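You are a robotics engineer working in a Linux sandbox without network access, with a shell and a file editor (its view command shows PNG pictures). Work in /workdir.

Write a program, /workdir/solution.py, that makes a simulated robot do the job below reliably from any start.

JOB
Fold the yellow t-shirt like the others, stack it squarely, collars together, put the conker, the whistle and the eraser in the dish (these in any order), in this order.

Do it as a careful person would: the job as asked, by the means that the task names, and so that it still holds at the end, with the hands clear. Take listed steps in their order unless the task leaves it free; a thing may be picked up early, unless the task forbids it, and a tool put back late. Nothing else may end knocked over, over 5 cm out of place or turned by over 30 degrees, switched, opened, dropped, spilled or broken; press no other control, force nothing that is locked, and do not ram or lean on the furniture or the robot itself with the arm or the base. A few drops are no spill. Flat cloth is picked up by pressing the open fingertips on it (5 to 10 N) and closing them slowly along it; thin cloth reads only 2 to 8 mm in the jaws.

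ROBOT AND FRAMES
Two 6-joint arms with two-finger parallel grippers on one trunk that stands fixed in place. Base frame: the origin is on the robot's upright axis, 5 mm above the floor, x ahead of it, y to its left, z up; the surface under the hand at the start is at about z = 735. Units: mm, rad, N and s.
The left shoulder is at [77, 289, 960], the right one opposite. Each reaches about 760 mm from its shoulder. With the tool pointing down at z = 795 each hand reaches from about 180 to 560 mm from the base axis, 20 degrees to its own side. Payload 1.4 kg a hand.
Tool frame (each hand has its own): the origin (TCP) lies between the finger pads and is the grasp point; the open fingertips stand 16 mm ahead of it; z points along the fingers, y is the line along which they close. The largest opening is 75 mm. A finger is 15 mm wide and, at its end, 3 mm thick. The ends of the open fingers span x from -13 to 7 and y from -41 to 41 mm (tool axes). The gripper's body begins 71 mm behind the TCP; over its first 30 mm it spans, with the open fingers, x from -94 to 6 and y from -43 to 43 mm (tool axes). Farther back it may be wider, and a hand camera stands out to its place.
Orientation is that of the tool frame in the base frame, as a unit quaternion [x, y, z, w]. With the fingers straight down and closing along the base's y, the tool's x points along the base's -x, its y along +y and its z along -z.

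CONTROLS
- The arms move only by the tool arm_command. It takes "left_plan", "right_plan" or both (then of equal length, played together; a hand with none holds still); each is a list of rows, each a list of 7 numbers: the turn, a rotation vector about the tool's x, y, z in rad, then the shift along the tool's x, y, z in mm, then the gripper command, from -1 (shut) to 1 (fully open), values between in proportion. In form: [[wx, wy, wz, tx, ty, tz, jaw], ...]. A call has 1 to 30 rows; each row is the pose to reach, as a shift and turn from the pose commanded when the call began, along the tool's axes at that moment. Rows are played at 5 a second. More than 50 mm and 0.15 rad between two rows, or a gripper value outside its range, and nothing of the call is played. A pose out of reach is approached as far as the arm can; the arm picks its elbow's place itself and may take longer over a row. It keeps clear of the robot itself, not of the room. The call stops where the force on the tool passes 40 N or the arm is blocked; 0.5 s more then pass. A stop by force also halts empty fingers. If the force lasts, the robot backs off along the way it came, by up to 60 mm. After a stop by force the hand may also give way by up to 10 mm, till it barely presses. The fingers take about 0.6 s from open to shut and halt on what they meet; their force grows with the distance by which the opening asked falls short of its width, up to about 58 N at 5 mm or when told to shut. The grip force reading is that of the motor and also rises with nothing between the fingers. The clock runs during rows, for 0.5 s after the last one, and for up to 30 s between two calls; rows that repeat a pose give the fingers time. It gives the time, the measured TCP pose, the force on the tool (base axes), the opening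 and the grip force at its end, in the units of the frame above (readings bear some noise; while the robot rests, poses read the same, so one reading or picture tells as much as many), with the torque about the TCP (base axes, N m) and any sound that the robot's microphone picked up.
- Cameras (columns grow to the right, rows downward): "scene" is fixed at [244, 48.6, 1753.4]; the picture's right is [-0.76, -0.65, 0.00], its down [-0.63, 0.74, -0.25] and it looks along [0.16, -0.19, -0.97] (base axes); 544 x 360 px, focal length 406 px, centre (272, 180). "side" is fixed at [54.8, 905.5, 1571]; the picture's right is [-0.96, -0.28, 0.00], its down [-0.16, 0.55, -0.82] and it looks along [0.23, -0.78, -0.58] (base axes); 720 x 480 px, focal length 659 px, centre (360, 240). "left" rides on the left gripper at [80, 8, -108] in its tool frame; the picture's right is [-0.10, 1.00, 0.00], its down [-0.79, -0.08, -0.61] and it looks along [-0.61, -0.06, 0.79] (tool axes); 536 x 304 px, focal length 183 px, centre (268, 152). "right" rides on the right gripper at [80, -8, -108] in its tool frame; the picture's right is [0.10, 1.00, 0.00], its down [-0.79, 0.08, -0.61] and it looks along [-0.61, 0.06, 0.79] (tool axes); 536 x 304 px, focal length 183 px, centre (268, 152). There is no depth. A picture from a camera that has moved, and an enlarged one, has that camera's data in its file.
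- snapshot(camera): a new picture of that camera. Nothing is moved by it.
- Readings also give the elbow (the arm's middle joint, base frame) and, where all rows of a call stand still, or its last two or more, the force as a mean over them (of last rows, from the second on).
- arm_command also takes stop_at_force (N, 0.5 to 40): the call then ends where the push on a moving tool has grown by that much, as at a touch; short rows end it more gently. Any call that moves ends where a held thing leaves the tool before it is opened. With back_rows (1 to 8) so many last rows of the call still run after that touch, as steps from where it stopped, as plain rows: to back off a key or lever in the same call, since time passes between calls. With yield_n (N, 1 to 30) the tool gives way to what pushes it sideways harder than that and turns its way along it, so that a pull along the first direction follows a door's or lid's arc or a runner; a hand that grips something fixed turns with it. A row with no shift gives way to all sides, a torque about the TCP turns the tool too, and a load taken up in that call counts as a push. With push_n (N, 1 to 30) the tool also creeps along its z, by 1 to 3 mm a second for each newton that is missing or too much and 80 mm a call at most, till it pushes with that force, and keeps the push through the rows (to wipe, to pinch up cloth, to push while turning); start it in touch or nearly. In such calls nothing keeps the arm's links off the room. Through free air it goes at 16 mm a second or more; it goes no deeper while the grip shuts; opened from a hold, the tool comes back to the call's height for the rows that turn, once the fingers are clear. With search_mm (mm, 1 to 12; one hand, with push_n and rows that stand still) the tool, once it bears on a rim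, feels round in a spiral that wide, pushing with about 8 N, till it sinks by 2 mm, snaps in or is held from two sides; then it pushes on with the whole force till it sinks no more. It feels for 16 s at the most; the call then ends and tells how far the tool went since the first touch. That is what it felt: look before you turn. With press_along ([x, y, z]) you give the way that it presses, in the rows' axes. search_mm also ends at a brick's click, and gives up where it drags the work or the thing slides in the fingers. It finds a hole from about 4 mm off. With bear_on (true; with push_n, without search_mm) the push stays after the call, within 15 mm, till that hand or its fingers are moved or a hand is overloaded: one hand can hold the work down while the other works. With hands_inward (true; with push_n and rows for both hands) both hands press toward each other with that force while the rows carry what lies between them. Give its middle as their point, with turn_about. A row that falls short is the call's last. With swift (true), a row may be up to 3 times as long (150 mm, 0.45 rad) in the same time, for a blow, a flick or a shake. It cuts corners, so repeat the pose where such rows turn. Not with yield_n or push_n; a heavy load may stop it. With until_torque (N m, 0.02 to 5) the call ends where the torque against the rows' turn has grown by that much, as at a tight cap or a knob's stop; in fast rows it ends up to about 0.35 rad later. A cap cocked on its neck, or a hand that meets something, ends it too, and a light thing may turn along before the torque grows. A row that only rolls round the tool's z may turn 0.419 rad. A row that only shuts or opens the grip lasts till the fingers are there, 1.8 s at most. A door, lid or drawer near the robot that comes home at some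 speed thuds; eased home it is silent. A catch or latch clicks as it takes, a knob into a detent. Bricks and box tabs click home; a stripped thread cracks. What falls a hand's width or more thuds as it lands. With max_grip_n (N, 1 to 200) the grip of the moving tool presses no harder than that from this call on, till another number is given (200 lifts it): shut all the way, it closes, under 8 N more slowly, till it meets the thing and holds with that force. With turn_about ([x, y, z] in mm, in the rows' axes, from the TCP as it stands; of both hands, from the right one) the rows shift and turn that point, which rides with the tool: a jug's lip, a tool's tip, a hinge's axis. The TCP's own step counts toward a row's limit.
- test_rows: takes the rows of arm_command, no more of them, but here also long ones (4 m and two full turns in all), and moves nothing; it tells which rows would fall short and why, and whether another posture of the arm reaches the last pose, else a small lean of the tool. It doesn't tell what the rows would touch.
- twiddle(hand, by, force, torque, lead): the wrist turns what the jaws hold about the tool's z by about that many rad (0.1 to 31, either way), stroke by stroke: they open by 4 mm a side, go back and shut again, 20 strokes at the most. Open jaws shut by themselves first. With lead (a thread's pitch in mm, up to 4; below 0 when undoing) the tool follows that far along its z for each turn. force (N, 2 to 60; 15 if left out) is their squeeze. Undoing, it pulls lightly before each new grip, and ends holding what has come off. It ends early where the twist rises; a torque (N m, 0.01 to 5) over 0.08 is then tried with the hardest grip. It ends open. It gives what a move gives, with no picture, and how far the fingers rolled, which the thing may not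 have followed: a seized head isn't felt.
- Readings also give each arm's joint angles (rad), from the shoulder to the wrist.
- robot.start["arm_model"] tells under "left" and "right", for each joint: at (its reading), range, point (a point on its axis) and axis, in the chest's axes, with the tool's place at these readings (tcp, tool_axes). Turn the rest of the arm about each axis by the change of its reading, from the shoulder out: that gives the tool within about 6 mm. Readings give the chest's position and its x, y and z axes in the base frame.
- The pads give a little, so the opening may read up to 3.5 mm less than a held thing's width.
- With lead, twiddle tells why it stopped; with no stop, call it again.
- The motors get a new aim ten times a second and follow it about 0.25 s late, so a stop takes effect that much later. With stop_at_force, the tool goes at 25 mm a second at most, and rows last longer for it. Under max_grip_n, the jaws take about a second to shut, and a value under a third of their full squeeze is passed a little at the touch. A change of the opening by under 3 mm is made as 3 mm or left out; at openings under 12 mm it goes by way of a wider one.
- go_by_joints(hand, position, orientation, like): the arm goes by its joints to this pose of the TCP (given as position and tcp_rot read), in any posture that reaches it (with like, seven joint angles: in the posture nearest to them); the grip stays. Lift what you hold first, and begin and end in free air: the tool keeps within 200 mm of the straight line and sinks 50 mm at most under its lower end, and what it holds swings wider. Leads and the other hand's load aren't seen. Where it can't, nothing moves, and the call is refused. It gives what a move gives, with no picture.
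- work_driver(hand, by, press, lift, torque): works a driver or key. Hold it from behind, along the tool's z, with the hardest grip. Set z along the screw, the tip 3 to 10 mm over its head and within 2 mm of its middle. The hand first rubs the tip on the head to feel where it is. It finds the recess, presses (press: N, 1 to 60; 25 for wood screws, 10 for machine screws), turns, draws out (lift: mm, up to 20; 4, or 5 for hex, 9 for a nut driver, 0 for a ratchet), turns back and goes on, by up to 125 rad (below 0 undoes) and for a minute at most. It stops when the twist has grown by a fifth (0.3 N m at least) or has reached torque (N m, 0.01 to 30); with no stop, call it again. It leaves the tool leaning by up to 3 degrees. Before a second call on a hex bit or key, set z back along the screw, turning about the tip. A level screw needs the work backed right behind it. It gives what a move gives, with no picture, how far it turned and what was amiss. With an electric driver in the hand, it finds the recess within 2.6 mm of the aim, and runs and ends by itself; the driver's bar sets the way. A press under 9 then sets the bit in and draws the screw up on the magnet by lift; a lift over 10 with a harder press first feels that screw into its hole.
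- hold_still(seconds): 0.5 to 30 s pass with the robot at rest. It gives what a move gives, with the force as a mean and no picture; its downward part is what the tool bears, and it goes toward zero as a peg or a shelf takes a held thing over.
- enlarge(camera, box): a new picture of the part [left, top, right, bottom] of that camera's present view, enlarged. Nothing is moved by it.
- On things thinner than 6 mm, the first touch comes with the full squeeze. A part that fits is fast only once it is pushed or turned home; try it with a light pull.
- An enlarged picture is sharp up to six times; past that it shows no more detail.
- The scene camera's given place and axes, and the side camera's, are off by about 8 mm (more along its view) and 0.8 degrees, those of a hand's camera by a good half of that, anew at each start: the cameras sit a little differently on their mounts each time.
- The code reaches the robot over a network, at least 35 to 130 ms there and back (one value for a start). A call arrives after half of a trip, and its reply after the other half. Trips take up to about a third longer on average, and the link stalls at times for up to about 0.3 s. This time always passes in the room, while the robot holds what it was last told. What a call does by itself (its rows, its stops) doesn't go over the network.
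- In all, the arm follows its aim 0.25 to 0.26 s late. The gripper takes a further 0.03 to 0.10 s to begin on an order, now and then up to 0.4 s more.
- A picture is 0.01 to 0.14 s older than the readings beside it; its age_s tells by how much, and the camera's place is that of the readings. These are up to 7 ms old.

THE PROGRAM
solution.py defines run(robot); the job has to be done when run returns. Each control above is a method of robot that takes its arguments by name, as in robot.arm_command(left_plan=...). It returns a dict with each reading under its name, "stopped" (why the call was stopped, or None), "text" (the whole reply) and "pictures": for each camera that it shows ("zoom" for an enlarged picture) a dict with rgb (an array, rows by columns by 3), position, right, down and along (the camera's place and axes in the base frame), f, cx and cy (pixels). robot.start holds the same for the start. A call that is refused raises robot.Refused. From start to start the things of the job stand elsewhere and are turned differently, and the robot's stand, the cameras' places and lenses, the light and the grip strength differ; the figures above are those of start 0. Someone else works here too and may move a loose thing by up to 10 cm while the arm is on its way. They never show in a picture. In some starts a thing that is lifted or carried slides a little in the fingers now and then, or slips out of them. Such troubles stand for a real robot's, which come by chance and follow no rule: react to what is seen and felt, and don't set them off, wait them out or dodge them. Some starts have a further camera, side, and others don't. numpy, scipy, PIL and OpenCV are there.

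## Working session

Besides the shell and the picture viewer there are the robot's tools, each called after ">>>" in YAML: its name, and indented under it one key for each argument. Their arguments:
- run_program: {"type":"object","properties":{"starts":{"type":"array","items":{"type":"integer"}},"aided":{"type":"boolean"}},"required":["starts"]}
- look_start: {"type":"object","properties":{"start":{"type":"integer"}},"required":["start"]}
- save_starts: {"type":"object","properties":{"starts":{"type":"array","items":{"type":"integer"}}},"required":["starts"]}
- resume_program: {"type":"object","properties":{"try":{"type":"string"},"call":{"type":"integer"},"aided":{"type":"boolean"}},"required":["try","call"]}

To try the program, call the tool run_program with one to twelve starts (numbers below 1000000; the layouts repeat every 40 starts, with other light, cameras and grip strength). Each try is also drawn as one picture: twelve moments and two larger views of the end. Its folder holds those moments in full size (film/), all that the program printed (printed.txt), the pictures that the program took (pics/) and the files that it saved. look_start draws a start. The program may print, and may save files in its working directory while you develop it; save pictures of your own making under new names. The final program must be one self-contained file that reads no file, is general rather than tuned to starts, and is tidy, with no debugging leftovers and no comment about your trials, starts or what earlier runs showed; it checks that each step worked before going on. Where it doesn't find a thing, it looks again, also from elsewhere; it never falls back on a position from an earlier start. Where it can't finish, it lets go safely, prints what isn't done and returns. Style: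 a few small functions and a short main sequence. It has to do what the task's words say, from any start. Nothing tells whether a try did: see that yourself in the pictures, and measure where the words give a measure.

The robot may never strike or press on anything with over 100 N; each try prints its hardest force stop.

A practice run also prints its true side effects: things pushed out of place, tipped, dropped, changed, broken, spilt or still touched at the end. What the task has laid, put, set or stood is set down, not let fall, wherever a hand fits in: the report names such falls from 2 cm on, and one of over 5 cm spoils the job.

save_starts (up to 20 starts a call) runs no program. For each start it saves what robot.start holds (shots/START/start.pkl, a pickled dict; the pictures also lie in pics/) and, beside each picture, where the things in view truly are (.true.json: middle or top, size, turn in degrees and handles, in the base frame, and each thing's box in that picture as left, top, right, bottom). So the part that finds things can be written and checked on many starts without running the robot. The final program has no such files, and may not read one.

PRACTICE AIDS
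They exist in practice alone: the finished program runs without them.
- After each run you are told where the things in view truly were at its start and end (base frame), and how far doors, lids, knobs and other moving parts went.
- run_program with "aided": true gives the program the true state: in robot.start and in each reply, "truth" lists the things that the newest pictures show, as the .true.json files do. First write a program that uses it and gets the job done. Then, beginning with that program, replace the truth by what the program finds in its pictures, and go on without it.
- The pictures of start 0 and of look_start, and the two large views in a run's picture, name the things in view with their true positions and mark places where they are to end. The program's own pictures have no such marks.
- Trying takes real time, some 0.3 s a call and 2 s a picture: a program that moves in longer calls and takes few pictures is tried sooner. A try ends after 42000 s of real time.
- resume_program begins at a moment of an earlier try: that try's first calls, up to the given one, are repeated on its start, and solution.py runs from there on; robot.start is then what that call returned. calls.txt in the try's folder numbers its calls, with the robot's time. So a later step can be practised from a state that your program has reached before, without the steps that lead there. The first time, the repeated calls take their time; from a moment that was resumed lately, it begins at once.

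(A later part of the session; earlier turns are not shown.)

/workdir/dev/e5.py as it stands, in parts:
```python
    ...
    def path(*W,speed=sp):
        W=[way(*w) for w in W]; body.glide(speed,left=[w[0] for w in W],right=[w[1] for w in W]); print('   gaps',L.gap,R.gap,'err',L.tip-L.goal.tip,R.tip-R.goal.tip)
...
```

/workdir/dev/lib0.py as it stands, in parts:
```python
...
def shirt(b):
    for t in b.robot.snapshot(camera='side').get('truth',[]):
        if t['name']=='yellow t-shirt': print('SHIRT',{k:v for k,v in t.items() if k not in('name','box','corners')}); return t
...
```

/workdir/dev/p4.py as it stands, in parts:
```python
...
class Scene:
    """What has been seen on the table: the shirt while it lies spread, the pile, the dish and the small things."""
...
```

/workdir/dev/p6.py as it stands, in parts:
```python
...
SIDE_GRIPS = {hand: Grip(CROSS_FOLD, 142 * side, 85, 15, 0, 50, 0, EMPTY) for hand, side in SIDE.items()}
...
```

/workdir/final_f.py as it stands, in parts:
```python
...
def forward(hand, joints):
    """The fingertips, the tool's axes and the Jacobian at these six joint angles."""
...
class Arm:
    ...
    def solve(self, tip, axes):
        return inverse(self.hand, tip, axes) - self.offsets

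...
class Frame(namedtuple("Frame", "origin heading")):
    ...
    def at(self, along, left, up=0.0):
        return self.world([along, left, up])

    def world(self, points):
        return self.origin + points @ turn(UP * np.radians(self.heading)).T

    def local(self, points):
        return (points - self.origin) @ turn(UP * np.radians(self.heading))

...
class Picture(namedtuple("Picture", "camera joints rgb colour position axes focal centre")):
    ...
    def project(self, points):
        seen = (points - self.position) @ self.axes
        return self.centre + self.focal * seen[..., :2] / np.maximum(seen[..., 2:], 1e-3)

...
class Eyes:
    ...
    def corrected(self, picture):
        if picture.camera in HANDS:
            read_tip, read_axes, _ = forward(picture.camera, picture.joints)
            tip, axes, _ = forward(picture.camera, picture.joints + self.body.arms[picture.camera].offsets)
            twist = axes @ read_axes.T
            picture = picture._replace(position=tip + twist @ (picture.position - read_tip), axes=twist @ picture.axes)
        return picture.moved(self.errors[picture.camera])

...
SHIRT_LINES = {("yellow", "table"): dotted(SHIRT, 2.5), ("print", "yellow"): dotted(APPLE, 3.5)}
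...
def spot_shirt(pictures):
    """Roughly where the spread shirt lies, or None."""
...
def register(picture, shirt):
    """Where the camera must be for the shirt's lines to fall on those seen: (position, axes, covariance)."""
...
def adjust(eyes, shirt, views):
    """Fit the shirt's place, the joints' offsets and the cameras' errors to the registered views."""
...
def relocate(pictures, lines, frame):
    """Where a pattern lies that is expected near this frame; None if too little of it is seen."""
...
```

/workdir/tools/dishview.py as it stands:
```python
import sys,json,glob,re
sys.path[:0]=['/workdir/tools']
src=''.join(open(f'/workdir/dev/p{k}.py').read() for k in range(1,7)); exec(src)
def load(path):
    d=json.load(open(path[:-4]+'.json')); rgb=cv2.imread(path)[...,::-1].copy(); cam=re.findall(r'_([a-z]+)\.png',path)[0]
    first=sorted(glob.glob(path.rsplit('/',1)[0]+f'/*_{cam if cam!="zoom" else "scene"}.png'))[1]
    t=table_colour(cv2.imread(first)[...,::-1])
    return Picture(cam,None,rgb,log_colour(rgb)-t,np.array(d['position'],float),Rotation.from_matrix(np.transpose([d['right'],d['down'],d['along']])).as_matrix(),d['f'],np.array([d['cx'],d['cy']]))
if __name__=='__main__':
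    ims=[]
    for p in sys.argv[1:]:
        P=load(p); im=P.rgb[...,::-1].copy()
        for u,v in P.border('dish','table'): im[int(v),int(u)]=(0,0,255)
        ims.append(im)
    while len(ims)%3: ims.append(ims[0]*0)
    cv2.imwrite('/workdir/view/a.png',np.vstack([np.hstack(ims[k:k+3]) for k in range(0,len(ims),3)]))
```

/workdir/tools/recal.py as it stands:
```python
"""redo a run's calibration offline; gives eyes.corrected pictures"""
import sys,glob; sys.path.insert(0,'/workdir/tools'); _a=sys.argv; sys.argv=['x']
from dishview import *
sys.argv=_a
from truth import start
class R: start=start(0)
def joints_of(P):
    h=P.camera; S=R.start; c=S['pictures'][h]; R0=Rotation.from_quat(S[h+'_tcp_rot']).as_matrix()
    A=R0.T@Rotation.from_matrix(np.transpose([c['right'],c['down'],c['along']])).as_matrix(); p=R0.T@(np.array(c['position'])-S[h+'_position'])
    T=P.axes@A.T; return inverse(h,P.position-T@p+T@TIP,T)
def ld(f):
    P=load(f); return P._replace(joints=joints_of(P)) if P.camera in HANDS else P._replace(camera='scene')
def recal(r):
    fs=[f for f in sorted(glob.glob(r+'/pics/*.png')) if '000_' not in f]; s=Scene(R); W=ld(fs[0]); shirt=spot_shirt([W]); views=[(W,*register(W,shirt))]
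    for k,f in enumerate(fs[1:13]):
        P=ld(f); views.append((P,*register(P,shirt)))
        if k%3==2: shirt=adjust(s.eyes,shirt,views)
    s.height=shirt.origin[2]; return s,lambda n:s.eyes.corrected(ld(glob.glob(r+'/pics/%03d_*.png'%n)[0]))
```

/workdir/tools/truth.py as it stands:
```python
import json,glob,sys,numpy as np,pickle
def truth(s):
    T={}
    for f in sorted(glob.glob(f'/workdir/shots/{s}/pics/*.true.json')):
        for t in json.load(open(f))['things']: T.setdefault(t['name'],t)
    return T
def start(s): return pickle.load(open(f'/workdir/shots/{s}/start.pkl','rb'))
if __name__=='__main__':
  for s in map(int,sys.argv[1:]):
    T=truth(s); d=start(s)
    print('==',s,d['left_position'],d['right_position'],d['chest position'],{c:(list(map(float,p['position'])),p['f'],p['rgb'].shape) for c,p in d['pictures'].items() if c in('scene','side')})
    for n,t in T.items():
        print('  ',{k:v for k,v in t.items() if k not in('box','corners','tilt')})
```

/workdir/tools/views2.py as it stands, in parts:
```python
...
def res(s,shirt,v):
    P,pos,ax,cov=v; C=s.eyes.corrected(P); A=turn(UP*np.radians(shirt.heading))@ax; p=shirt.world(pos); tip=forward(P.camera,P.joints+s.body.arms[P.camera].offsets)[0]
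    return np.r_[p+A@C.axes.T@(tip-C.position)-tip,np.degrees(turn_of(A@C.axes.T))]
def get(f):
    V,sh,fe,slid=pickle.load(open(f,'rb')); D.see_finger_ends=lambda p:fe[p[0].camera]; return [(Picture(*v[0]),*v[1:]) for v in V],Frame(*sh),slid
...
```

```bash
cd /workdir && cat > tools/views3.py <<'E'
import sys; sys.path.insert(0,'/workdir/tools')
from views2 import *
import views2
rows=[]
for f in sorted(glob.glob('/tmp/x/*.pkl')):
    V,sh,slid=get(f); s=Scene(R); sh=adjust(s.eyes,adjust(s.eyes,sh,V[:13]),V[:13])
    for k,v in enumerate(V[1:]):
        P=v[0]; r=res(s,sh,v); q=P.joints+s.body.arms[P.camera].offsets; tip,ax,J=forward(P.camera,q)
        dq=np.degrees(np.linalg.solve(J,np.r_[r[:3],np.radians(r[3:])]))
        rows.append((int(f[-7:-4]),k,np.degrees(q),dq,r,np.degrees(s.body.arms[P.camera].offsets),np.sqrt(np.diag(v[3]))))
pickle.dump(rows,open('/tmp/rows.pkl','wb'))
for n,k,q,dq,r,o,c in rows:
    if k==13: print(n%40,'q',q.round(),'dq',dq,'r',r,'sd',c[:3])
for n,k,q,dq,r,o,c in rows:
    if k==12: print(n%40,'L q',q.round(),'dq',dq,'r',r,'sd',c[:3])
E
python3 tools/views3.py
```

```text
20 q [ 45.  61.  41.  41.  66. -33.] dq [-0.1 -0.2  0.4  0.3  0.2 -0.3] r [-0.1 -2.8 -0.8 -0.5  0.1 -0. ] sd [3.4 2.  1.6]
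21 q [ 42.  57.  42.  48.  78. -22.] dq [ 0.2  0.1 -0.6  0.6  0.6  0.2] r [-0.1 -0.3  1.6 -0.4 -0.2 -0.3] sd [3.2 2.1 1.5]
22 q [ 35.  63.  37.  45.  67. -33.] dq [-0.1  0.5 -0.5  0.3  0.1 -0.2] r [ 0.9 -1.2 -2.8 -0.3  0.1 -0.1] sd [2.1 0.9 1.1]
23 q [ 43.  64.  29.  54.  82. -16.] dq [-0.   1.  -2.2  1.3  0.1 -0.1] r [ 1.1 -0.2  0.6 -0.2 -0.  -0. ] sd [3.3 2.1 1.6]
4 q [ 44.  63.  32.  52.  84. -10.] dq [ 0.1 -0.6  1.3 -0.6  0.4  0.1] r [-0.7 -0.5 -0.3 -0.2 -0.2 -0.1] sd [1.9 1.4 1. ]
5 q [ 30.  61.  40.  47.  61. -44.] dq [-0.7  1.7 -3.4  2.8 -0.9 -1.6] r [ 3.2 -4.7 -0.5 -0.1  0.3  1. ] sd [2.2 0.9 1.1]
7 q [ 31.  64.  36.  46.  73. -27.] dq [-0.1  0.8 -1.5  0.9  0.2 -0. ] r [ 1.7 -0.7 -0.1 -0.2  0.  -0.2] sd [2.  1.  1.1]
8 q [ 45.  58.  43.  43.  84. -11.] dq [-0.1 -1.8  3.3 -1.3 -0.2 -0.8] r [-2.8 -4.3 -0.3 -0.3 -0.1  0.6] sd [1.5 1.1 0.8]
9 q [ 46.  58.  42.  46.  72. -30.] dq [-0.1  2.1 -4.5  3.  -0.1 -0.3] r [ 2.   1.2  1.  -0.4  0.3  0.2] sd [3.  2.1 1.4]
10 q [ 32.  61.  40.  46.  64. -41.] dq [ 0.2 -0.6  1.2 -0.7  0.7  0.5] r [-1.   0.  -0.  -0.3 -0.1 -0.6] sd [3.1 1.9 1.6]
11 q [ 43.  63.  34.  51.  66. -39.] dq [-0.3  0.4 -0.2  1.5 -1.1 -0.7] r [-4.2 -4.2 -4.8 -0.6  1.4  0.8] sd [2.1 0.9 1.1]
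12 q [ 42.  56.  42.  63.  80. -36.] dq [-0.  -1.3  3.1 -1.8  0.1  0. ] r [-1.4 -2.  -3.  -0.  -0.1 -0.1] sd [1.  0.7 0.3]
13 q [ 38.  62.  35.  49.  68. -36.] dq [ 0.3  0.3 -1.   1.1  0.2  0.3] r [-3.1  1.   1.  -0.4  0.4 -0. ] sd [3.2 2.1 1.6]
14 q [ 40.  59.  35.  73.  82. -34.] dq [ 0.   0.5 -0.5  0.   0.2  0.1] r [ 1.   0.4 -1.9 -0.2 -0.1 -0.1] sd [1.1 1.2 0.6]
15 q [ 45.  61.  37.  51.  80. -21.] dq [ 0.  -0.1 -0.3  0.7  0.4  0.1] r [-0.4 -1.5  2.2 -0.4 -0.1 -0.3] sd [3.3 2.2 1.3]
16 q [ 40.  62.  32.  54.  81. -17.] dq [ 0.3 -2.3  4.8 -2.2  0.7  0.5] r [-3.8 -2.  -1.9 -0.5  0.  -0.5] sd [3.4 2.2 1.6]
17 q [ 33.  60.  43.  39.  67. -32.] dq [-0.1  0.7 -0.9  0.7  0.  -0.4] r [ 1.1 -1.4 -2.3 -0.4  0.1  0.1] sd [2.1 0.8 1. ]
18 q [ 40.  64.  37.  41.  71. -26.] dq [ 0.6  0.5 -1.   1.1  0.2  0.2] r [-5.2  3.7 -1.2 -0.4  0.5  0.4] sd [2.  0.9 1.1]
19 q [ 50.  59.  41.  53.  72. -37.] dq [-0.1  1.8 -3.2  1.7  0.1 -0.5] r [ 2.9  1.4 -0.8 -0.3 -0.2  0.3] sd [3.  2.2 1.6]
20 q [ 45.  62.  40.  41.  69. -28.] dq [-0.1 -0.   0.   0.5  0.3 -0.2] r [-0.1 -2.6 -1.2 -0.6  0.1 -0.1] sd [3.6 2.2 1.7]
21 q [ 41.  59.  42.  48.  78. -22.] dq [-0.1  0.  -0.7  1.1  0.2 -0.3] r [-0.1 -2.3  2.4 -0.4  0.   0.1] sd [3.4 2.3 1.6]
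22 q [ 35.  63.  35.  46.  67. -32.] dq [-0.2  1.1 -1.9  1.2  0.1 -0.3] r [ 2.3 -1.9 -1.7 -0.4  0.  -0. ] sd [2.1 0.9 1.2]
23 q [ 43.  61.  35.  52.  82. -15.] dq [ 0.1  0.2 -0.7  0.5  0.4  0.3] r [ 0.1  0.1  1.  -0.2 -0.1 -0.3] sd [3.5 2.4 1.7]
24 q [ 51.  59.  38.  54.  73. -33.] dq [-0.2  1.2 -2.4  1.5 -0.  -0.5] r [ 2.5 -0.4  0.1 -0.2 -0.1  0.2] sd [2.7 1.8 1.3]
25 q [ 41.  63.  35.  52.  69. -37.] dq [-0.   1.7 -3.   1.6  0.3 -0.2] r [ 2.1  0.4 -1.6 -0.4 -0.   0. ] sd [2.  0.8 1. ]
26 q [38. 60. 39. 46. 86. -7.] dq [ 0.1 -1.8  2.7 -0.6 -0.1 -0.3] r [-4.2 -2.6  2.8 -0.3  0.1  0.4] sd [2.6 1.9 1.4]
27 q [ 36.  56.  43.  56.  76. -38.] dq [ 0.9 -1.4  2.2 -0.2  0.2  0.5] r [-10.3   3.    0.5  -0.4   0.7   0.3] sd [2.  0.8 0.6]
28 q [36. 63. 35. 47. 86. -7.] dq [-0.6 -1.7  3.4 -1.8 -1.2 -1.5] r [ 0.2 -3.9  0.3  0.3 -0.1  1.3] sd [2.9 1.7 1.9]
30 q [ 39.  59.  44.  44.  79. -20.] dq [-0.6  0.1 -0.2  0.6 -1.  -1.4] r [ 1.3 -3.9 -0.9 -0.1  0.2  1.1] sd [1.9 1.1 1.2]
31 q [ 46.  62.  34.  50.  82. -15.] dq [ 0.   1.9 -4.   2.5  0.1  0.1] r [ 0.9  0.6  0.4 -0.4  0.3 -0.1] sd [3.4 2.2 1.6]
32 q [ 45.  59.  39.  51.  79. -22.] dq [-0.   0.7 -1.9  1.6  0.2  0. ] r [ 0.4 -0.8  2.2 -0.4  0.1 -0.2] sd [3.2 2.2 1.5]
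33 q [ 35.  59.  39.  56.  72. -41.] dq [-0.1  1.  -1.5  0.6  0.1 -0.1] r [ 2.4 -0.7 -2.  -0.2  0.  -0.1] sd [2.  1.  1.1]
34 q [ 47.  59.  35.  69.  81. -37.] dq [ 1.2 -0.2  0.8 -0.2  0.2  0.5] r [-9.3  5.7 -2.1 -0.4  0.3  0.6] sd [1.4 0.8 0.3]
35 q [ 34.  60.  41.  48.  69. -36.] dq [-0.5  1.2 -2.9  2.4 -0.5 -0.9] r [ 2.4 -3.1  2.  -0.2  0.3  0.5] sd [3.2 2.2 1.6]
36 q [ 35.  60.  39.  50.  69. -37.] dq [ 0.1  0.8 -2.1  1.6  0.3 -0.2] r [ 0.2 -0.1  1.6 -0.4  0.   0.1] sd [3.2 2.1 1.5]
38 q [ 37.  64.  34.  50.  69. -34.] dq [ 0.2  0.6 -1.4  1.   0.5  0.1] r [-0.   0.5  0.3 -0.4 -0.1 -0.2] sd [3.  2.  1.5]
39 q [ 44.  65.  25.  72.  64. -63.] dq [ 1.3 -0.3  0.1  0.2  0.6  0.6] r [-8.7  6.3  1.6 -0.5 -0.1  0.5] sd [2.2 1.2 1.1]
20 L q [-23.  31.  86.  58. 103.  67.] dq [-1.3 -2.7  6.4 -6.4 -2.1 -2.7] r [-5.   1.5 -9.  -0.9 -2.6 -1.5] sd [6.8 3.  4.4]
21 L q [-11.  44.  62.  69. 103.  69.] dq [-1.1 -4.5 10.  -8.8 -1.5 -2.8] r [-4.2  4.3 -9.3 -0.7 -2.8 -1.7] sd [7.1 3.  4.6]
22 L q [-10.  53.  48.  75. 103.  74.] dq [-0.3  0.1 -0.1 -0.2 -1.3 -0.6] r [ 0.8 -0.9 -0.6 -1.2 -0.2 -0.4] sd [2.2 1.4 1. ]
23 L q [-12.  44.  62.  68. 103.  67.] dq [-1.3 -4.7 10.4 -9.  -1.7 -2.8] r [-5.   5.  -9.7 -0.9 -2.9 -1.6] sd [6.8 3.  4.4]
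4 L q [-13.  44.  64.  68. 103.  67.] dq [ 1.2  3.7 -7.5  5.9  0.6  2.2] r [ 6.9 -6.8  4.4  0.1  1.7  1. ] sd [2.5 1.6 1.1]
5 L q [ -5.  56.  41.  76. 104.  76.] dq [  0.4   5.4 -11.4   7.8  -0.    1.5] r [ 4.4 -3.6  5.3 -0.3  1.4  1.1] sd [2.4 1.6 1.1]
7 L q [  0.  60.  37.  69. 113.  71.] dq [ -1.2  -6.8  14.5 -10.3  -1.8  -2.1] r [-2.4  5.5 -5.5 -1.4 -1.8 -1.1] sd [6.1 3.5 3.8]
8 L q [-16.  37.  75.  64. 103.  70.] dq [ 0.9  2.4 -4.8  4.3  0.   1.6] r [ 4.8 -5.8  3.7 -0.5  1.4  0.7] sd [2.1 1.5 1.1]
9 L q [-18.  38.  72.  64. 103.  61.] dq [-0.4  0.4 -0.2 -0.1 -1.  -0.6] r [ 0.4  0.2 -2.1 -1.  -0.1 -0.3] sd [1.8 1.2 0.9]
10 L q [ -6.  56.  43.  74. 103.  74.] dq [ -1.   -9.4  20.5 -14.9  -1.4  -2.4] r [ -4.7   4.1 -11.8  -0.7  -3.4  -1.5] sd [7.1 3.1 4.5]
11 L q [-18.  35.  79.  61. 103.  68.] dq [ 0.9  2.6 -4.9  4.3  0.2  1.7] r [ 5.5 -5.2  3.2 -0.4  1.5  0.8] sd [2.2 1.5 1.1]
12 L q [ -7.  37.  76.  64. 103.  72.] dq [ 0.4  0.4 -0.6  0.4 -0.7  0.3] r [ 1.9 -5.1  0.2 -0.7 -0.1 -0.2] sd [2.2 1.4 1. ]
13 L q [-10.  55.  42.  78. 103.  68.] dq [  0.9   5.  -10.1   7.1   0.4   1.9] r [ 4.3 -5.9  3.1 -0.   1.6  1. ] sd [2.5 1.6 1.1]
14 L q [ -1.  40.  69.  68. 103.  73.] dq [-0.9 -0.3  0.6 -0.6 -1.3 -0.7] r [-0.4  2.7 -0.1 -1.2 -0.2  0.1] sd [1.9 1.3 0.9]
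15 L q [-15.  41.  69.  64. 102.  63.] dq [-1.  -2.5  5.9 -5.6 -1.4 -2. ] r [-2.7  3.6 -6.8 -0.7 -2.  -1.1] sd [7.2 3.7 4.6]
16 L q [ -8.  58.  38.  76. 103.  65.] dq [-0.3 -1.1  2.3 -1.7 -1.2 -0.7] r [-0.3 -0.9 -1.  -1.1 -0.4 -0.5] sd [1.9 1.2 0.9]
17 L q [ -6.  60.  35.  73. 107.  70.] dq [-0.7  0.8 -1.4  0.5 -1.4 -0.6] r [ 1.3  2.4 -0.2 -1.3 -0.1 -0.1] sd [3.  1.4 1.3]
18 L q [-14.  47.  59.  70. 103.  72.] dq [-0.4  0.5 -0.6  0.1 -1.3 -0.6] r [ 1.  -0.2 -1.1 -1.2 -0.1 -0.3] sd [2.2 1.4 1. ]
19 L q [-25.  19. 102.  53. 103.  65.] dq [-1.4 -1.9  4.1 -4.2 -1.6 -2.2] r [-4.9  2.1 -6.2 -0.6 -2.  -0.9] sd [7.1 3.5 4.5]
20 L q [-23.  32.  84.  58. 103.  67.] dq [-1.1 -2.4  5.7 -5.6 -2.1 -2.2] r [-4.1 -0.  -7.9 -1.  -2.4 -1.3] sd [7.3 3.2 4.6]
21 L q [-11.  45.  61.  69. 103.  69.] dq [-1.2 -4.9 10.6 -9.  -1.6 -2.6] r [-4.8  4.1 -9.  -0.8 -2.9 -1.5] sd [7.4 3.2 4.6]
22 L q [-10.  55.  42.  79. 103.  74.] dq [-0.3  0.6 -1.   0.2 -1.3 -0.5] r [ 1.9 -1.6 -0.8 -1.3 -0.2 -0.2] sd [1.9 1.3 1. ]
23 L q [-12.  45.  62.  68. 103.  67.] dq [-1.5 -4.7 10.5 -9.1 -2.  -3. ] r [ -5.    5.5 -10.1  -1.1  -2.9  -1.6] sd [6.8 3.3 4.4]
24 L q [-25.  22.  96.  56. 103.  62.] dq [-1.8 -1.5  3.3 -3.8 -2.  -2.8] r [-3.5  5.2 -4.7 -0.9 -2.  -1.1] sd [7.1 3.6 4.5]
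25 L q [-13.  42.  69.  65. 103.  69.] dq [-0.3  0.3 -0.3  0.1 -1.2 -0.5] r [ 0.7 -1.5 -0.8 -1.2 -0.1 -0.3] sd [2.  1.4 1. ]
26 L q [ -7.  60.  36.  76. 103.  68.] dq [  0.8   6.8 -14.4   9.    0.5   1.4] r [ 6.1 -5.8  5.1  0.2  1.2  0.6] sd [2.7 1.5 1.2]
27 L q [ -3.  56.  40.  78. 103.  72.] dq [-0.8  0.4 -0.7  0.2 -1.4 -0.7] r [ 0.9  2.3 -0.1 -1.3 -0.  -0.1] sd [2.1 1.4 1. ]
28 L q [ -5.  57.  42.  72. 103.  73.] dq [  0.4   5.5 -11.7   7.9   0.1   1.6] r [ 5.3 -3.4  4.9 -0.2  1.3  1.1] sd [2.4 1.6 1.1]
30 L q [ -8.  58.  39.  75. 103.  67.] dq [  1.1   6.  -12.5   8.5   0.4   1.9] r [ 5.1 -8.   4.8 -0.   1.5  0.8] sd [2.4 1.6 1.1]
31 L q [-16.  44.  63.  66. 102.  62.] dq [ -1.7  -5.8  13.3 -11.8  -2.5  -3.4] r [ -5.4   5.6 -13.7  -1.1  -4.1  -1.9] sd [6.8 3.6 4.7]
32 L q [-15.  35.  78.  61. 103.  68.] dq [-1.1 -3.1  6.8 -6.3 -1.2 -2.3] r [-5.6  3.4 -7.6 -0.4 -2.2 -1.3] sd [6.9 3.2 4.3]
33 L q [ -5.  45.  61.  71. 104.  79.] dq [-0.6 -0.2  0.2 -0.5 -1.1 -0.6] r [ 1.2  1.1  0.6 -1.  -0.4 -0.1] sd [2.  1.3 0.9]
34 L q [-11.  25.  92.  58. 103.  72.] dq [-0.7  0.3 -0.3  0.  -1.2 -0.9] r [ 0.5  1.  -0.2 -1.2 -0.1 -0.3] sd [1.9 1.3 1. ]
35 L q [ -7.  49.  55.  73. 104.  78.] dq [-0.9 -4.8 10.5 -8.5 -1.3 -1.9] r [-4.   3.5 -8.2 -0.9 -2.5 -1. ] sd [7.5 3.1 4.5]
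36 L q [ -8.  45.  61.  72. 104.  79.] dq [ -1.2  -5.9  12.5 -10.4  -1.2  -2.8] r [-5.8  5.2 -9.6 -0.7 -3.2 -1.6] sd [7.2 3.3 4.6]
38 L q [-10.  55.  45.  73. 103.  66.] dq [ -1.1  -6.8  14.9 -10.9  -1.8  -2.2] r [-5.1  3.4 -9.1 -1.1 -2.6 -1.2] sd [6.6 3.1 4.6]
39 L q [-13. -16. 136.  58. 104.  82.] dq [-2.6 -0.7 -1.7  2.  -0.7 -2.9] r [-1.8  6.3  9.5 -0.7  0.1 -0.3] sd [1.4 1.5 1.1]
```

```bash
cd /workdir && cat > tools/views4.py <<'E'
import pickle,numpy as np
np.set_printoptions(precision=1,suppress=True,linewidth=200)
rows=pickle.load(open('/tmp/rows.pkl','rb'))
for N in (747,754,759,738,729,733,742,736):
  print(N)
  for n,k,q,dq,r,o,c in rows:
    if n==N and (k==13 or 6<=k<12): print('  ',k,'q',q.round(),'dq',dq,'r',r,'sd',c[:3], o if k==13 else '')
E
python3 tools/views4.py
```

```text
747
   6 q [39. 24. 81. 62. 90. -7.] dq [ 0.  -0.3  0.4 -0.3  0.2  0.1] r [-0.4 -0.7 -0.  -0.  -0.2 -0.2] sd [2.9 1.6 0.8] 
   7 q [23. 43. 70. 74. 91. 21.] dq [ 1.1 -1.4  1.5 -0.9  0.2  1.3] r [-3.8  6.4  3.1 -0.  -1.  -0.1] sd [1.5 2.1 0.9] 
   8 q [ 33.  33.  86.  68.  92. -89.] dq [ 0.4 -0.2  0.7 -0.7  0.   1. ] r [-2.   1.5 -1.6  0.  -0.3 -0.7] sd [1.4 1.7 2. ] 
   9 q [ 40.  31.  85.  55.  85. -29.] dq [ 0.   0.1  0.3 -0.3  0.4  0.1] r [ 0.3 -0.8 -2.  -0.3 -0.1 -0.1] sd [1.9 1.2 1. ] 
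   10 q [32. 35. 95. 11. 82. -9.] dq [ 0.3  0.2 -0.6  0.5 -0.  -0.3] r [-0.5  2.8  0.7 -0.2 -0.1  0.6] sd [0.8 0.5 0.5] 
   11 q [ 50.  31. 102.  10.  74. -19.] dq [-0.6  0.2  0.   0.7 -0.3 -0.9] r [ 1.7 -5.2 -3.  -0.7  0.2  0.3] sd [1.4 1.4 1.5] 
   13 q [ 36.  56.  43.  56.  76. -38.] dq [ 0.9 -1.4  2.2 -0.2  0.2  0.5] r [-10.3   3.    0.5  -0.4   0.7   0.3] sd [2.  0.8 0.6] [-0.7  2.9 -3.   7.1  1.6 -2.6]
754
   6 q [49. 14. 95. 55. 91.  2.] dq [ 0.2 -0.3  0.5 -0.2  0.3  0.2] r [-1.1 -0.7 -0.3 -0.1 -0.2 -0.1] sd [2.1 1.9 0.8] 
   7 q [30. 31. 89. 63. 90. 28.] dq [ 0.7 -0.6 -0.2  0.1  0.5  0.8] r [ 0.   3.7  4.  -0.1 -0.9 -0. ] sd [1.9 2.7 3.1] 
   8 q [ 41.  25.  99.  61.  89. -80.] dq [ 0.4  0.   0.1 -0.2  0.1  1. ] r [-1.5  1.3 -0.5 -0.1 -0.2 -0.6] sd [1.7 1.9 0.9] 
   9 q [ 50.  25.  96.  50.  86. -19.] dq [ 0.2 -0.3  0.9 -0.7  0.3  0.5] r [-1.6 -0.6 -1.9 -0.1 -0.2 -0.4] sd [2.5 1.2 0.9] 
   10 q [ 43.  28. 107.   6.  89.  -1.] dq [ 0.2  0.3 -0.4  0.1 -0.4 -0.6] r [-0.7  2.8 -0.  -0.  -0.   0.9] sd [0.8 0.7 0.7] 
   11 q [ 62.  24. 112.   4.  81. -10.] dq [-0.4 -0.   0.2  0.8 -0.1 -0.8] r [ 1.4 -5.  -2.3 -0.9 -0.   0.3] sd [1.6 1.5 1.7] 
   13 q [ 47.  59.  35.  69.  81. -37.] dq [ 1.2 -0.2  0.8 -0.2  0.2  0.5] r [-9.3  5.7 -2.1 -0.4  0.3  0.6] sd [1.4 0.8 0.3] [-1.2  1.2 -0.7  3.5 -0.  -2.4]
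759
   6 q [ 35.  31.  70.  64.  86. -13.] dq [ 0.2  0.4 -0.9  0.3  0.3  0.3] r [ 1.8  1.5  1.2 -0.1 -0.3 -0.2] sd [1.2 2.7 1.4] 
   7 q [24. 62. 35. 79. 88. 20.] dq [ 0.9 -2.8  4.8 -2.3 -0.5  0.7] r [-7.2  7.4  3.2  0.7 -0.1  0.3] sd [1.  2.1 2.4] 
   8 q [ 32.  59.  42.  83.  89. -91.] dq [ 0.9 -7.9 12.9 -6.4  1.8  2.1] r [-11.4  -5.   10.2  -0.9  -2.2  -1.1] sd [13.5 14.4  9.4] 
   9 q [ 37.  38.  78.  57.  84. -32.] dq [-0.1  0.5 -0.5 -0.1  0.  -0. ] r [ 2.2  0.7 -1.3  0.  -0.1 -0.1] sd [1.5 2.  0.8] 
   10 q [43. 39. 91. 11. 89. -1.] dq [-0.  -0.2 -0.1  0.3  0.4 -0.1] r [ 0.9 -1.6  1.3 -0.3 -0.2 -0.3] sd [0.7 1.3 1.3] 
   11 q [ 52.  13. 130.   0.  76. -18.] dq [-0.5  0.5  0.4 -0.5 -0.3 -0.7] r [ 1.5 -3.2 -4.2 -0.3  0.   0.2] sd [0.8 2.  0.8] 
   13 q [ 44.  65.  25.  72.  64. -63.] dq [ 1.3 -0.3  0.1  0.2  0.6  0.6] r [-8.7  6.3  1.6 -0.5 -0.1  0.5] sd [2.2 1.2 1.1] [-1.5  2.  -2.1  4.9 -1.4 -5. ]
738
   6 q [42. 37. 64. 64. 89. -5.] dq [-0.1 -0.3  0.3 -0.2  0.1 -0. ] r [ 0.8 -1.2  0.5  0.  -0.2 -0.1] sd [2.1 2.  0.9] 
   7 q [27. 61. 39. 84. 90. 26.] dq [ 1.  -2.5  4.2 -2.3 -0.   0.7] r [-6.1  5.9  1.7  0.2 -0.5  0.2] sd [1.8 2.8 3.1] 
   8 q [ 36.  49.  63.  74.  90. -86.] dq [ 0.2  0.2 -0.1 -0.1  0.2  0.8] r [-0.7  0.9 -0.8 -0.2 -0.1 -0.6] sd [1.7 1.8 0.9] 
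   9 q [ 43.  46.  64.  62.  85. -26.] dq [ 0.  -0.3  1.  -0.9  0.1  0.5] r [-0.4 -0.2 -1.9  0.1 -0.2 -0.5] sd [2.8 1.3 1. ] 
   10 q [39. 48. 75. 18. 86. -5.] dq [ 0.2  0.  -0.5  0.3 -0.1 -0.2] r [-0.5  2.3  1.8 -0.  -0.1  0.4] sd [0.9 0.8 0.9] 
   11 q [ 54.  40.  90.  12.  76. -17.] dq [-0.3  0.1  0.1  0.4  0.1 -0.5] r [ 1.5 -3.5 -2.  -0.6 -0.   0.1] sd [0.8 0.6 0.4] 
   13 q [ 40.  64.  37.  41.  71. -26.] dq [ 0.6  0.5 -1.   1.1  0.2  0.2] r [-5.2  3.7 -1.2 -0.4  0.5  0.4] sd [2.  0.9 1.1] [-1.1  1.9 -1.7  4.7 -0.2 -3.1]
729
   6 q [54. 30. 71. 62. 92. 13.] dq [-0.  -0.1  0.   0.1  0.1 -0. ] r [ 0.1 -0.7  0.4 -0.1 -0.  -0. ] sd [2.8 1.8 1.5] 
   7 q [37. 43. 69. 71. 89. 42.] dq [ 0.6 -0.3 -0.2  0.1  0.5  0.6] r [-0.8  3.1  2.7 -0.1 -0.7 -0. ] sd [1.9 2.2 3. ] 
   8 q [ 47.  37.  79.  67.  89. -67.] dq [ 0.5 -0.2  0.5 -0.4  0.4  1.1] r [-2.5  0.7 -0.5 -0.2 -0.4 -0.6] sd [1.7 2.2 1.2] 
   9 q [ 54.  41.  69.  61.  87. -15.] dq [ 0.   0.1 -0.  -0.   0.1  0.2] r [ 0.2  0.  -0.4 -0.1 -0.  -0.2] sd [2.2 1.3 1.9] 
   10 q [47. 41. 84. 15. 91.  2.] dq [ 0.1  0.2 -0.3  0.  -0.5 -0.6] r [-0.9  2.1 -0.5  0.   0.   0.9] sd [0.8 0.6 0.6] 
   11 q [63. 40. 85. 15. 82. -8.] dq [-0.2 -0.1  0.   0.8 -0.1 -0.4] r [ 0.1 -3.2 -1.  -0.6  0.1  0.2] sd [3.9 2.4 2.3] 
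   13 q [ 46.  58.  42.  46.  72. -30.] dq [-0.1  2.1 -4.5  3.  -0.1 -0.3] r [ 2.   1.2  1.  -0.4  0.3  0.2] sd [3.  2.1 1.4] [-1.1  1.4 -1.6  2.9 -0.7  3.9]
733
   6 q [44. 40. 55. 68. 92. -3.] dq [ 0.  -0.1  0.1 -0.1  0.2 -0. ] r [ 0.2 -0.1  0.3 -0.1 -0.2  0. ] sd [2.4 1.7 0.9] 
   7 q [30. 60. 39. 85. 92. 28.] dq [ 1.  -2.3  3.5 -1.6  0.5  1.2] r [-5.8  4.4  3.2 -0.3 -0.7 -0.2] sd [1.5 2.4 2.9] 
   8 q [ 39.  49.  60.  76.  91. -83.] dq [ 0.4 -0.6  1.2 -0.8  0.2  1.2] r [-2.9  1.  -0.3 -0.1 -0.4 -0.8] sd [1.6 1.9 1.3] 
   9 q [ 46.  50.  55.  66.  86. -24.] dq [-0.  -0.   0.2 -0.1  0.3  0.4] r [ 0.1 -1.  -0.5 -0.2 -0.1 -0.4] sd [2.2 1.2 1.6] 
   10 q [39. 50. 69. 21. 86. -5.] dq [ 0.2  0.2 -0.4  0.2 -0.4 -0.6] r [-0.8  2.5  0.8 -0.  -0.1  0.9] sd [0.9 0.6 0.7] 
   11 q [ 54.  46.  77.  19.  77. -16.] dq [-0.5 -0.3  0.8  0.1 -0.3 -0.8] r [ 1.3 -5.8 -2.7 -0.5  0.1  0.3] sd [3.  3.6 3.3] 
   13 q [ 38.  62.  35.  49.  68. -36.] dq [ 0.3  0.3 -1.   1.1  0.2  0.3] r [-3.1  1.   1.  -0.4  0.4 -0. ] sd [3.2 2.1 1.6] [-1.   3.  -4.3  5.4  1.5 -3.3]
742
   6 q [40. 31. 70. 59. 88. -6.] dq [ 0.1 -0.2 -0.1  0.3  0.2  0.2] r [-1.  -0.   1.6 -0.1 -0.1 -0.1] sd [2.1 1.9 0.8] 
   7 q [25. 55. 47. 78. 90. 24.] dq [ 0.5 -1.5  2.2 -1.2  0.2  0.6] r [-3.2  2.9  2.   0.  -0.5 -0.1] sd [1.4 2.4 2.9] 
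   8 q [ 34.  42.  71.  67.  90. -87.] dq [ 0.4 -0.2  0.3 -0.3  0.2  1.1] r [-2.1  2.   0.  -0.1 -0.2 -0.7] sd [1.2 1.6 0.8] 
   9 q [ 40.  45.  65.  62.  85. -29.] dq [-0.  -0.2  0.5 -0.2  0.1  0.2] r [-0.7 -1.  -0.8 -0.1  0.  -0.2] sd [2.4 1.1 0.9] 
   10 q [35. 47. 76. 18. 84. -8.] dq [ 0.1  0.6 -0.7  0.1 -0.3 -0.6] r [ 0.7  2.7 -1.5 -0.1 -0.2  0.8] sd [0.9 0.7 0.9] 
   11 q [ 50.  39.  89.  14.  74. -20.] dq [-0.2  0.3 -0.3  0.5  0.2 -0.5] r [ 2.  -1.9 -1.9 -0.5 -0.1  0. ] sd [1.  1.  0.7] 
   13 q [ 35.  63.  35.  46.  67. -32.] dq [-0.2  1.1 -1.9  1.2  0.1 -0.3] r [ 2.3 -1.9 -1.7 -0.4  0.  -0. ] sd [2.1 0.9 1.2] [-0.1 -0.1  0.   0.   0.  -1.9]
736
   6 q [45. 25. 79. 54. 90.  1.] dq [ 0.3 -0.2 -0.2  0.4  0.3  0.3] r [-1.5  0.3  1.8 -0.2 -0.1 -0.1] sd [3.2 2.  1.9] 
   7 q [30. 40. 74. 65. 90. 30.] dq [ 0.1 -0.1 -0.3  0.2 -0.  -0. ] r [ 0.4  1.1  2.1  0.2 -0.2  0.1] sd [1.5 2.3 2.9] 
   8 q [ 40.  31.  88.  60.  89. -79.] dq [ 0.2  0.2 -0.2 -0.2 -0.1  0.7] r [-0.1  2.2 -0.6  0.2 -0.  -0.5] sd [1.3 2.  1.4] 
   9 q [ 46.  39.  76.  57.  86. -24.] dq [-0.   0.1 -0.  -0.1  0.2  0.3] r [ 0.6 -0.  -0.6 -0.1 -0.1 -0.3] sd [2.2 1.5 2.2] 
   10 q [38. 40. 89. 12. 85. -6.] dq [ 0.2  0.1  0.  -0.  -0.  -0.4] r [-1.5  1.4 -1.1 -0.2 -0.1  0.6] sd [1.  0.7 1. ] 
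   11 q [ 54.  39.  89.  13.  77. -16.] dq [ 0.1 -0.   0.   0.5  0.4 -0.1] r [-0.8 -2.2 -1.5 -0.7 -0.  -0.1] sd [3.6 2.3 2.7] 
   13 q [ 40.  62.  32.  54.  81. -17.] dq [ 0.3 -2.3  4.8 -2.2  0.7  0.5] r [-3.8 -2.  -1.9 -0.5  0.  -0.5] sd [3.4 2.2 1.6] [-0.2 -0.9  1.2 -1.6 -0.4  0.3]
```

```bash
cd /workdir && cat tools/tiperr.py; echo ----; cat tools/resid.py; echo ----; cat dev/e18.py; echo ----; cat mk.sh tools/w.sh tools/ws.sh; echo ---; cat tools/fin.py
```

```text
"""tip error at the hover over the doubled shirt: hand picture registered on the scene close-up's borders"""
import sys; sys.path.insert(0,'/workdir/tools')
from recal import *
import dishview as D
np.set_printoptions(precision=0,suppress=True)
def one(r):
    s,pic=recal(r); fs=[(int(f.split('/')[-1][:3]),f[:-4].split('_')[-1]) for f in sorted(glob.glob(r+'/pics/*.png'))]
    pairs=[a[0] for a,b in zip(fs,fs[1:]) if a[1]=='left' and b==(a[0]+1,'right')]
    Z=[n for n,c in fs if c=='zoom']; z=min(n for n in Z if n>pairs[0] and any(0<m-n<=3 for m in Z) and (n-1,'scene') in fs); n=min(p for p in pairs if p>z)
    P=pic(z); c=next(P.blobs('print',s.height)).core+45*level(-85); F=Frame(Frame(c,-85).at(-335,0),-85)
    for _ in range(2): F=relocate([P],DOUBLED_LINES,F) or F
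    out=[]
    for k,h in enumerate(HANDS):
        Q=pic(n+k); model=[]
        for col,d in DOUBLED_LINES.items():
            M=P.cast(P.border(*col),s.height+d[0,2]); L=F.local(M); model.append((Q.border(*col),M[(L[:,0]>(330 if col[0]=='yellow' else 285))&(L[:,0]<480)&(L[:,1]>-110)&(L[:,1]<175)]))
        e=np.zeros(6); prior=np.diag(np.repeat([15.,0.04],3)**-2)
        for sc in(12,8,5,3,2,1,1):
            N,g=prior.copy(),prior@e
            for seen,M in model:
                if len(seen)<10 or len(M)<5: continue
                px=Q.moved(e).project(M); t=cKDTree(seen); a,i=t.query(px,k=8); ok=a[:,0]<3*sc+2; nb=seen[i[ok]]; mu=nb.mean(1)
                if not ok.any(): continue
                nr=np.linalg.svd(nb-mu[:,None])[2][:,1]; MM=M[ok]
                m,J=linearised(lambda e:((Q.moved(e).project(MM)-mu)*nr).sum(1),e); w=J*.1/(sc**2+m**2); N+=w@J.T; g+=w@m
            e-=np.linalg.solve(N,g)
        tip=forward(h,Q.joints+s.body.arms[h].offsets)[0]; Q2=Q.moved(e); t2=Q2.position+Q2.axes@Q.axes.T@(tip-Q.position)
        G=relocate([Q],DOUBLED_LINES,F); gp=EDGE_GRIPS[h][:2]; px=Q2.project(F.at(*gp,6)[None])
        out.append(f'{h[0]} tip {F.local(t2)-F.local(tip)} ground {gp-F.local(Q.cast(px,s.height+6))[0,:2]} fit {G and gp-F.local(G.at(*gp))[:2]}')
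    n=int(r.split('start')[1]); print(n,n%40,re.sub(r'\. *',' ',re.sub(' +',' ',' | '.join(out))).replace('[ ','[').replace(' ]',']'),flush=True)
for r in sys.argv[1:]:
    try: one(r)
    except Exception as e: print(r,'ERR',repr(e)[:80])
----
import sys,os,pickle; sys.path.insert(0,'/workdir/tools')
from recal import *
np.set_printoptions(precision=1,suppress=True,linewidth=200)
for r in sys.argv[1:]:
    r='runs/'+r; fs=[f for f in sorted(glob.glob(r+'/pics/*.png')) if '000_' not in f]; s=Scene(R); W=ld(fs[0]); shirt=spot_shirt([W]); views=[(W,*register(W,shirt))]
    for k,f in enumerate(fs[1:13]):
        P=ld(f); views.append((P,*register(P,shirt)))
        if k%3==2: shirt=adjust(s.eyes,shirt,views)
    i=next(k for k in range(13,len(fs)) if 'left' in fs[k] and 'right' in fs[k+1] and int(fs[k+1].split('/')[-1][:3])-int(fs[k].split('/')[-1][:3])==1)
    for f in fs[i:i+2]: P=ld(f); views.append((P,*register(s.eyes.corrected(P),shirt)))
    print(r,'camerr r',s.eyes.errors['right'][:3],np.degrees(s.eyes.errors['right'][3:]),'offs',np.degrees(s.body.right.offsets))
    for P,pos,ax,cov in views:
        if P.camera!='right': continue
        C=s.eyes.corrected(P); A=turn(UP*np.radians(shirt.heading))@ax; p=shirt.world(pos); tip=forward(P.camera,P.joints+s.body.arms[P.camera].offsets)[0]
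        print('  q',np.degrees(P.joints).round(),'cam',p-C.position,'rot',np.degrees(turn_of(A@C.axes.T)),'tip',p+A@C.axes.T@(tip-C.position)-tip,'sd',np.sqrt(np.diag(cov))[:3])
    own=[v[0] for v in views[:13] if v[0].camera=='right']; print('  fingers',(own[-1].moved(s.eyes.errors['right']).project(finger_ends(own[-1]))-see_finger_ends(own)).ravel())
----

def experiment(robot):
    scene=Scene(robot); scene.shirt=calibrate(scene.body,scene.eyes); scene.height=scene.shirt.origin[2]; scene.survey(3); X.pics=True
    place=make_room(scene); bring_near(scene); X.pics=False; doubled=fold_across(scene,place); scene.survey(); X.pics=True
    def where(r,body,*a):
        R=turn(-UP*np.radians(scene.pile.heading))
        for h,arm in body.arms.items():
            tip,axes,_=forward(h,arm.measured+arm.offsets)
            print('  AT',X.c,h[0],scene.pile.local(tip).round(),'off',(R@(tip-arm.goal.tip)).round(),'z',(R@axes[:,2]*10).round(),'y',(R@axes[:,1]*10).round())
        if not X.fake: report('c%d'%X.c,zoom('scene',scene.pile.at(0,0,100),260,'c%d'%X.c),scene.pile)
    wrap('carry_cloth',None,where)
    fold_onto_pile(scene,doubled)
    if not X.fake: zoom('side',scene.pile.at(0,0,60),160,'8rel'); top_view(scene,'top0')
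    pat_flat(scene)
----
#!/bin/bash
cd /workdir; cat dev/p1.py dev/p2.py dev/p[3-9].py dev/keys.py dev/x0.py "$@" > solution.py
#!/bin/bash
cd /workdir; ./mk.sh dev/states.py dev/r4.py; echo "V=dict($1)" >> solution.py
#!/bin/bash
cd /workdir; cp final_e.py solution.py; D=$(ls -d runs/* | tail -$1); for d in $D; do echo -n "${d:5} "; grep -E "^V|PINCH|SHIRT end|FINAL|Error|Trouble" $d/out.txt | sed -E 's/ +/ /g; s/\. / /g; s/\.\]/]/g; s/, /,/g; s/PINCH [a-z]* ([0-9.]*).*/\1/; s/SHIRT end corners//; s/ open.*//; s/'"'"'//g' | tr '\n' ' '; echo; done
python3 tools/mont.py view/b.png 6 260 $(for d in $D; do ls $d/x_top.png; done)
---
"""top views + edge measures of unaided runs, from the program's own scene close-ups"""
import sys,glob; RUN=sys.argv[1]; sys.argv=['x']; sys.path.insert(0,'/workdir/tools')
from dishview import *
tiles=[]
for r in sorted(glob.glob(f'runs/{RUN}_start*'),key=lambda d:int(d.split('start')[1])):
    Z=[load(f) for f in sorted(glob.glob(r+'/pics/*_zoom.png'))]; h=741
    b=next(Z[0].blobs('green',h+58)); F=Frame(b.frame.at(0,0,-58),b.frame.heading); G=F.local(b.points)[:,:2]
    P=min(Z,key=lambda P:distance(P.project(F.at(0,0,100))/P.rgb.shape[1::-1],0.5)-P.focal/1e4)
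    Y=F.local(next(P.blobs('yellow',h+84),b).points)[:,:2]
    im=np.uint8(P.sample(P.rgb,Chart(Frame(F.at(0,0,84),F.heading),160,150,1.0).points)).transpose(1,0,2)[::-1,::-1,::-1].copy()
    cv2.rectangle(im,(150-95,160-115),(150+95,160+115),(255,0,255),1); cv2.putText(im,r.split('start')[1],(3,20),0,.7,(255,255,255),2); tiles.append(im)
    print(r.split('start')[1],'edges off',(Y.min(0)-G.min(0)).round(),(Y.max(0)-G.max(0)).round(),'size',np.ptp(Y,axis=0).round(),'green',np.ptp(G,axis=0).round())
while len(tiles)%6: tiles.append(tiles[0]*0)
cv2.imwrite('view/a.png',np.vstack([np.hstack(tiles[k:k+6]) for k in range(0,len(tiles),6)]))
```

```bash
cd /workdir && nproc && cat > tools/hov1.py <<'E'
import sys; sys.path.insert(0,'/workdir/tools')
from recal import *
np.set_printoptions(precision=0,suppress=True)
tiles=[]
for r in sys.argv[1:]:
    fs=[f for f in sorted(glob.glob(r+'/pics/*.png')) if '000_' not in f]; s=Scene(R); W=ld(fs[0]); shirt=spot_shirt([W]); views=[(W,*register(W,shirt))]
    for k,f in enumerate(fs[1:13]):
        P=ld(f); views.append((P,*register(P,shirt)))
        if k%3==2: shirt=adjust(s.eyes,shirt,views)
    N=lambda f:int(f.split('/')[-1][:3])
    i=next(k for k in range(13,len(fs)) if 'left' in fs[k] and 'right' in fs[k+1] and N(fs[k+1])-N(fs[k])==1)
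    P=s.eyes.corrected(ld(fs[i+1])); G=relocate([P],SHIRT_LINES,shirt); gp=SIDE_GRIPS['right'][:2]
    print(r,N(fs[i+1]),'shirt',shirt.origin,round(shirt.heading),'seen-known',G and shirt.local(G.at(*gp))[:2]-gp)
    im=cv2.resize(P.rgb[...,::-1],None,fx=1.7,fy=1.7)
    for d in SHIRT_LINES.values():
        for p in P.project(shirt.world(d))[::5]: cv2.circle(im,np.int32(np.clip(p*1.7,-9,9999)).tolist(),1,(255,0,255),-1)
    tiles.append(im)
cv2.imwrite('view/a.png',np.vstack([np.hstack(tiles[k:k+2]) for k in range(0,len(tiles),2)]))
E
python3 tools/hov1.py runs/052_start747 runs/051_start732 runs/053_start754 runs/051_start734
```

```text
2
runs/052_start747 51 shirt [311. 222. 748.] -10 seen-known [16.  2.]
runs/051_start732 50 shirt [246. 228. 742.] -6 seen-known [3. 6.]
runs/053_start754 50 shirt [203. 234. 747.] -1 seen-known [14. -1.]
runs/051_start734 50 shirt [252. 207. 747.] -10 seen-known [1. 2.]
```

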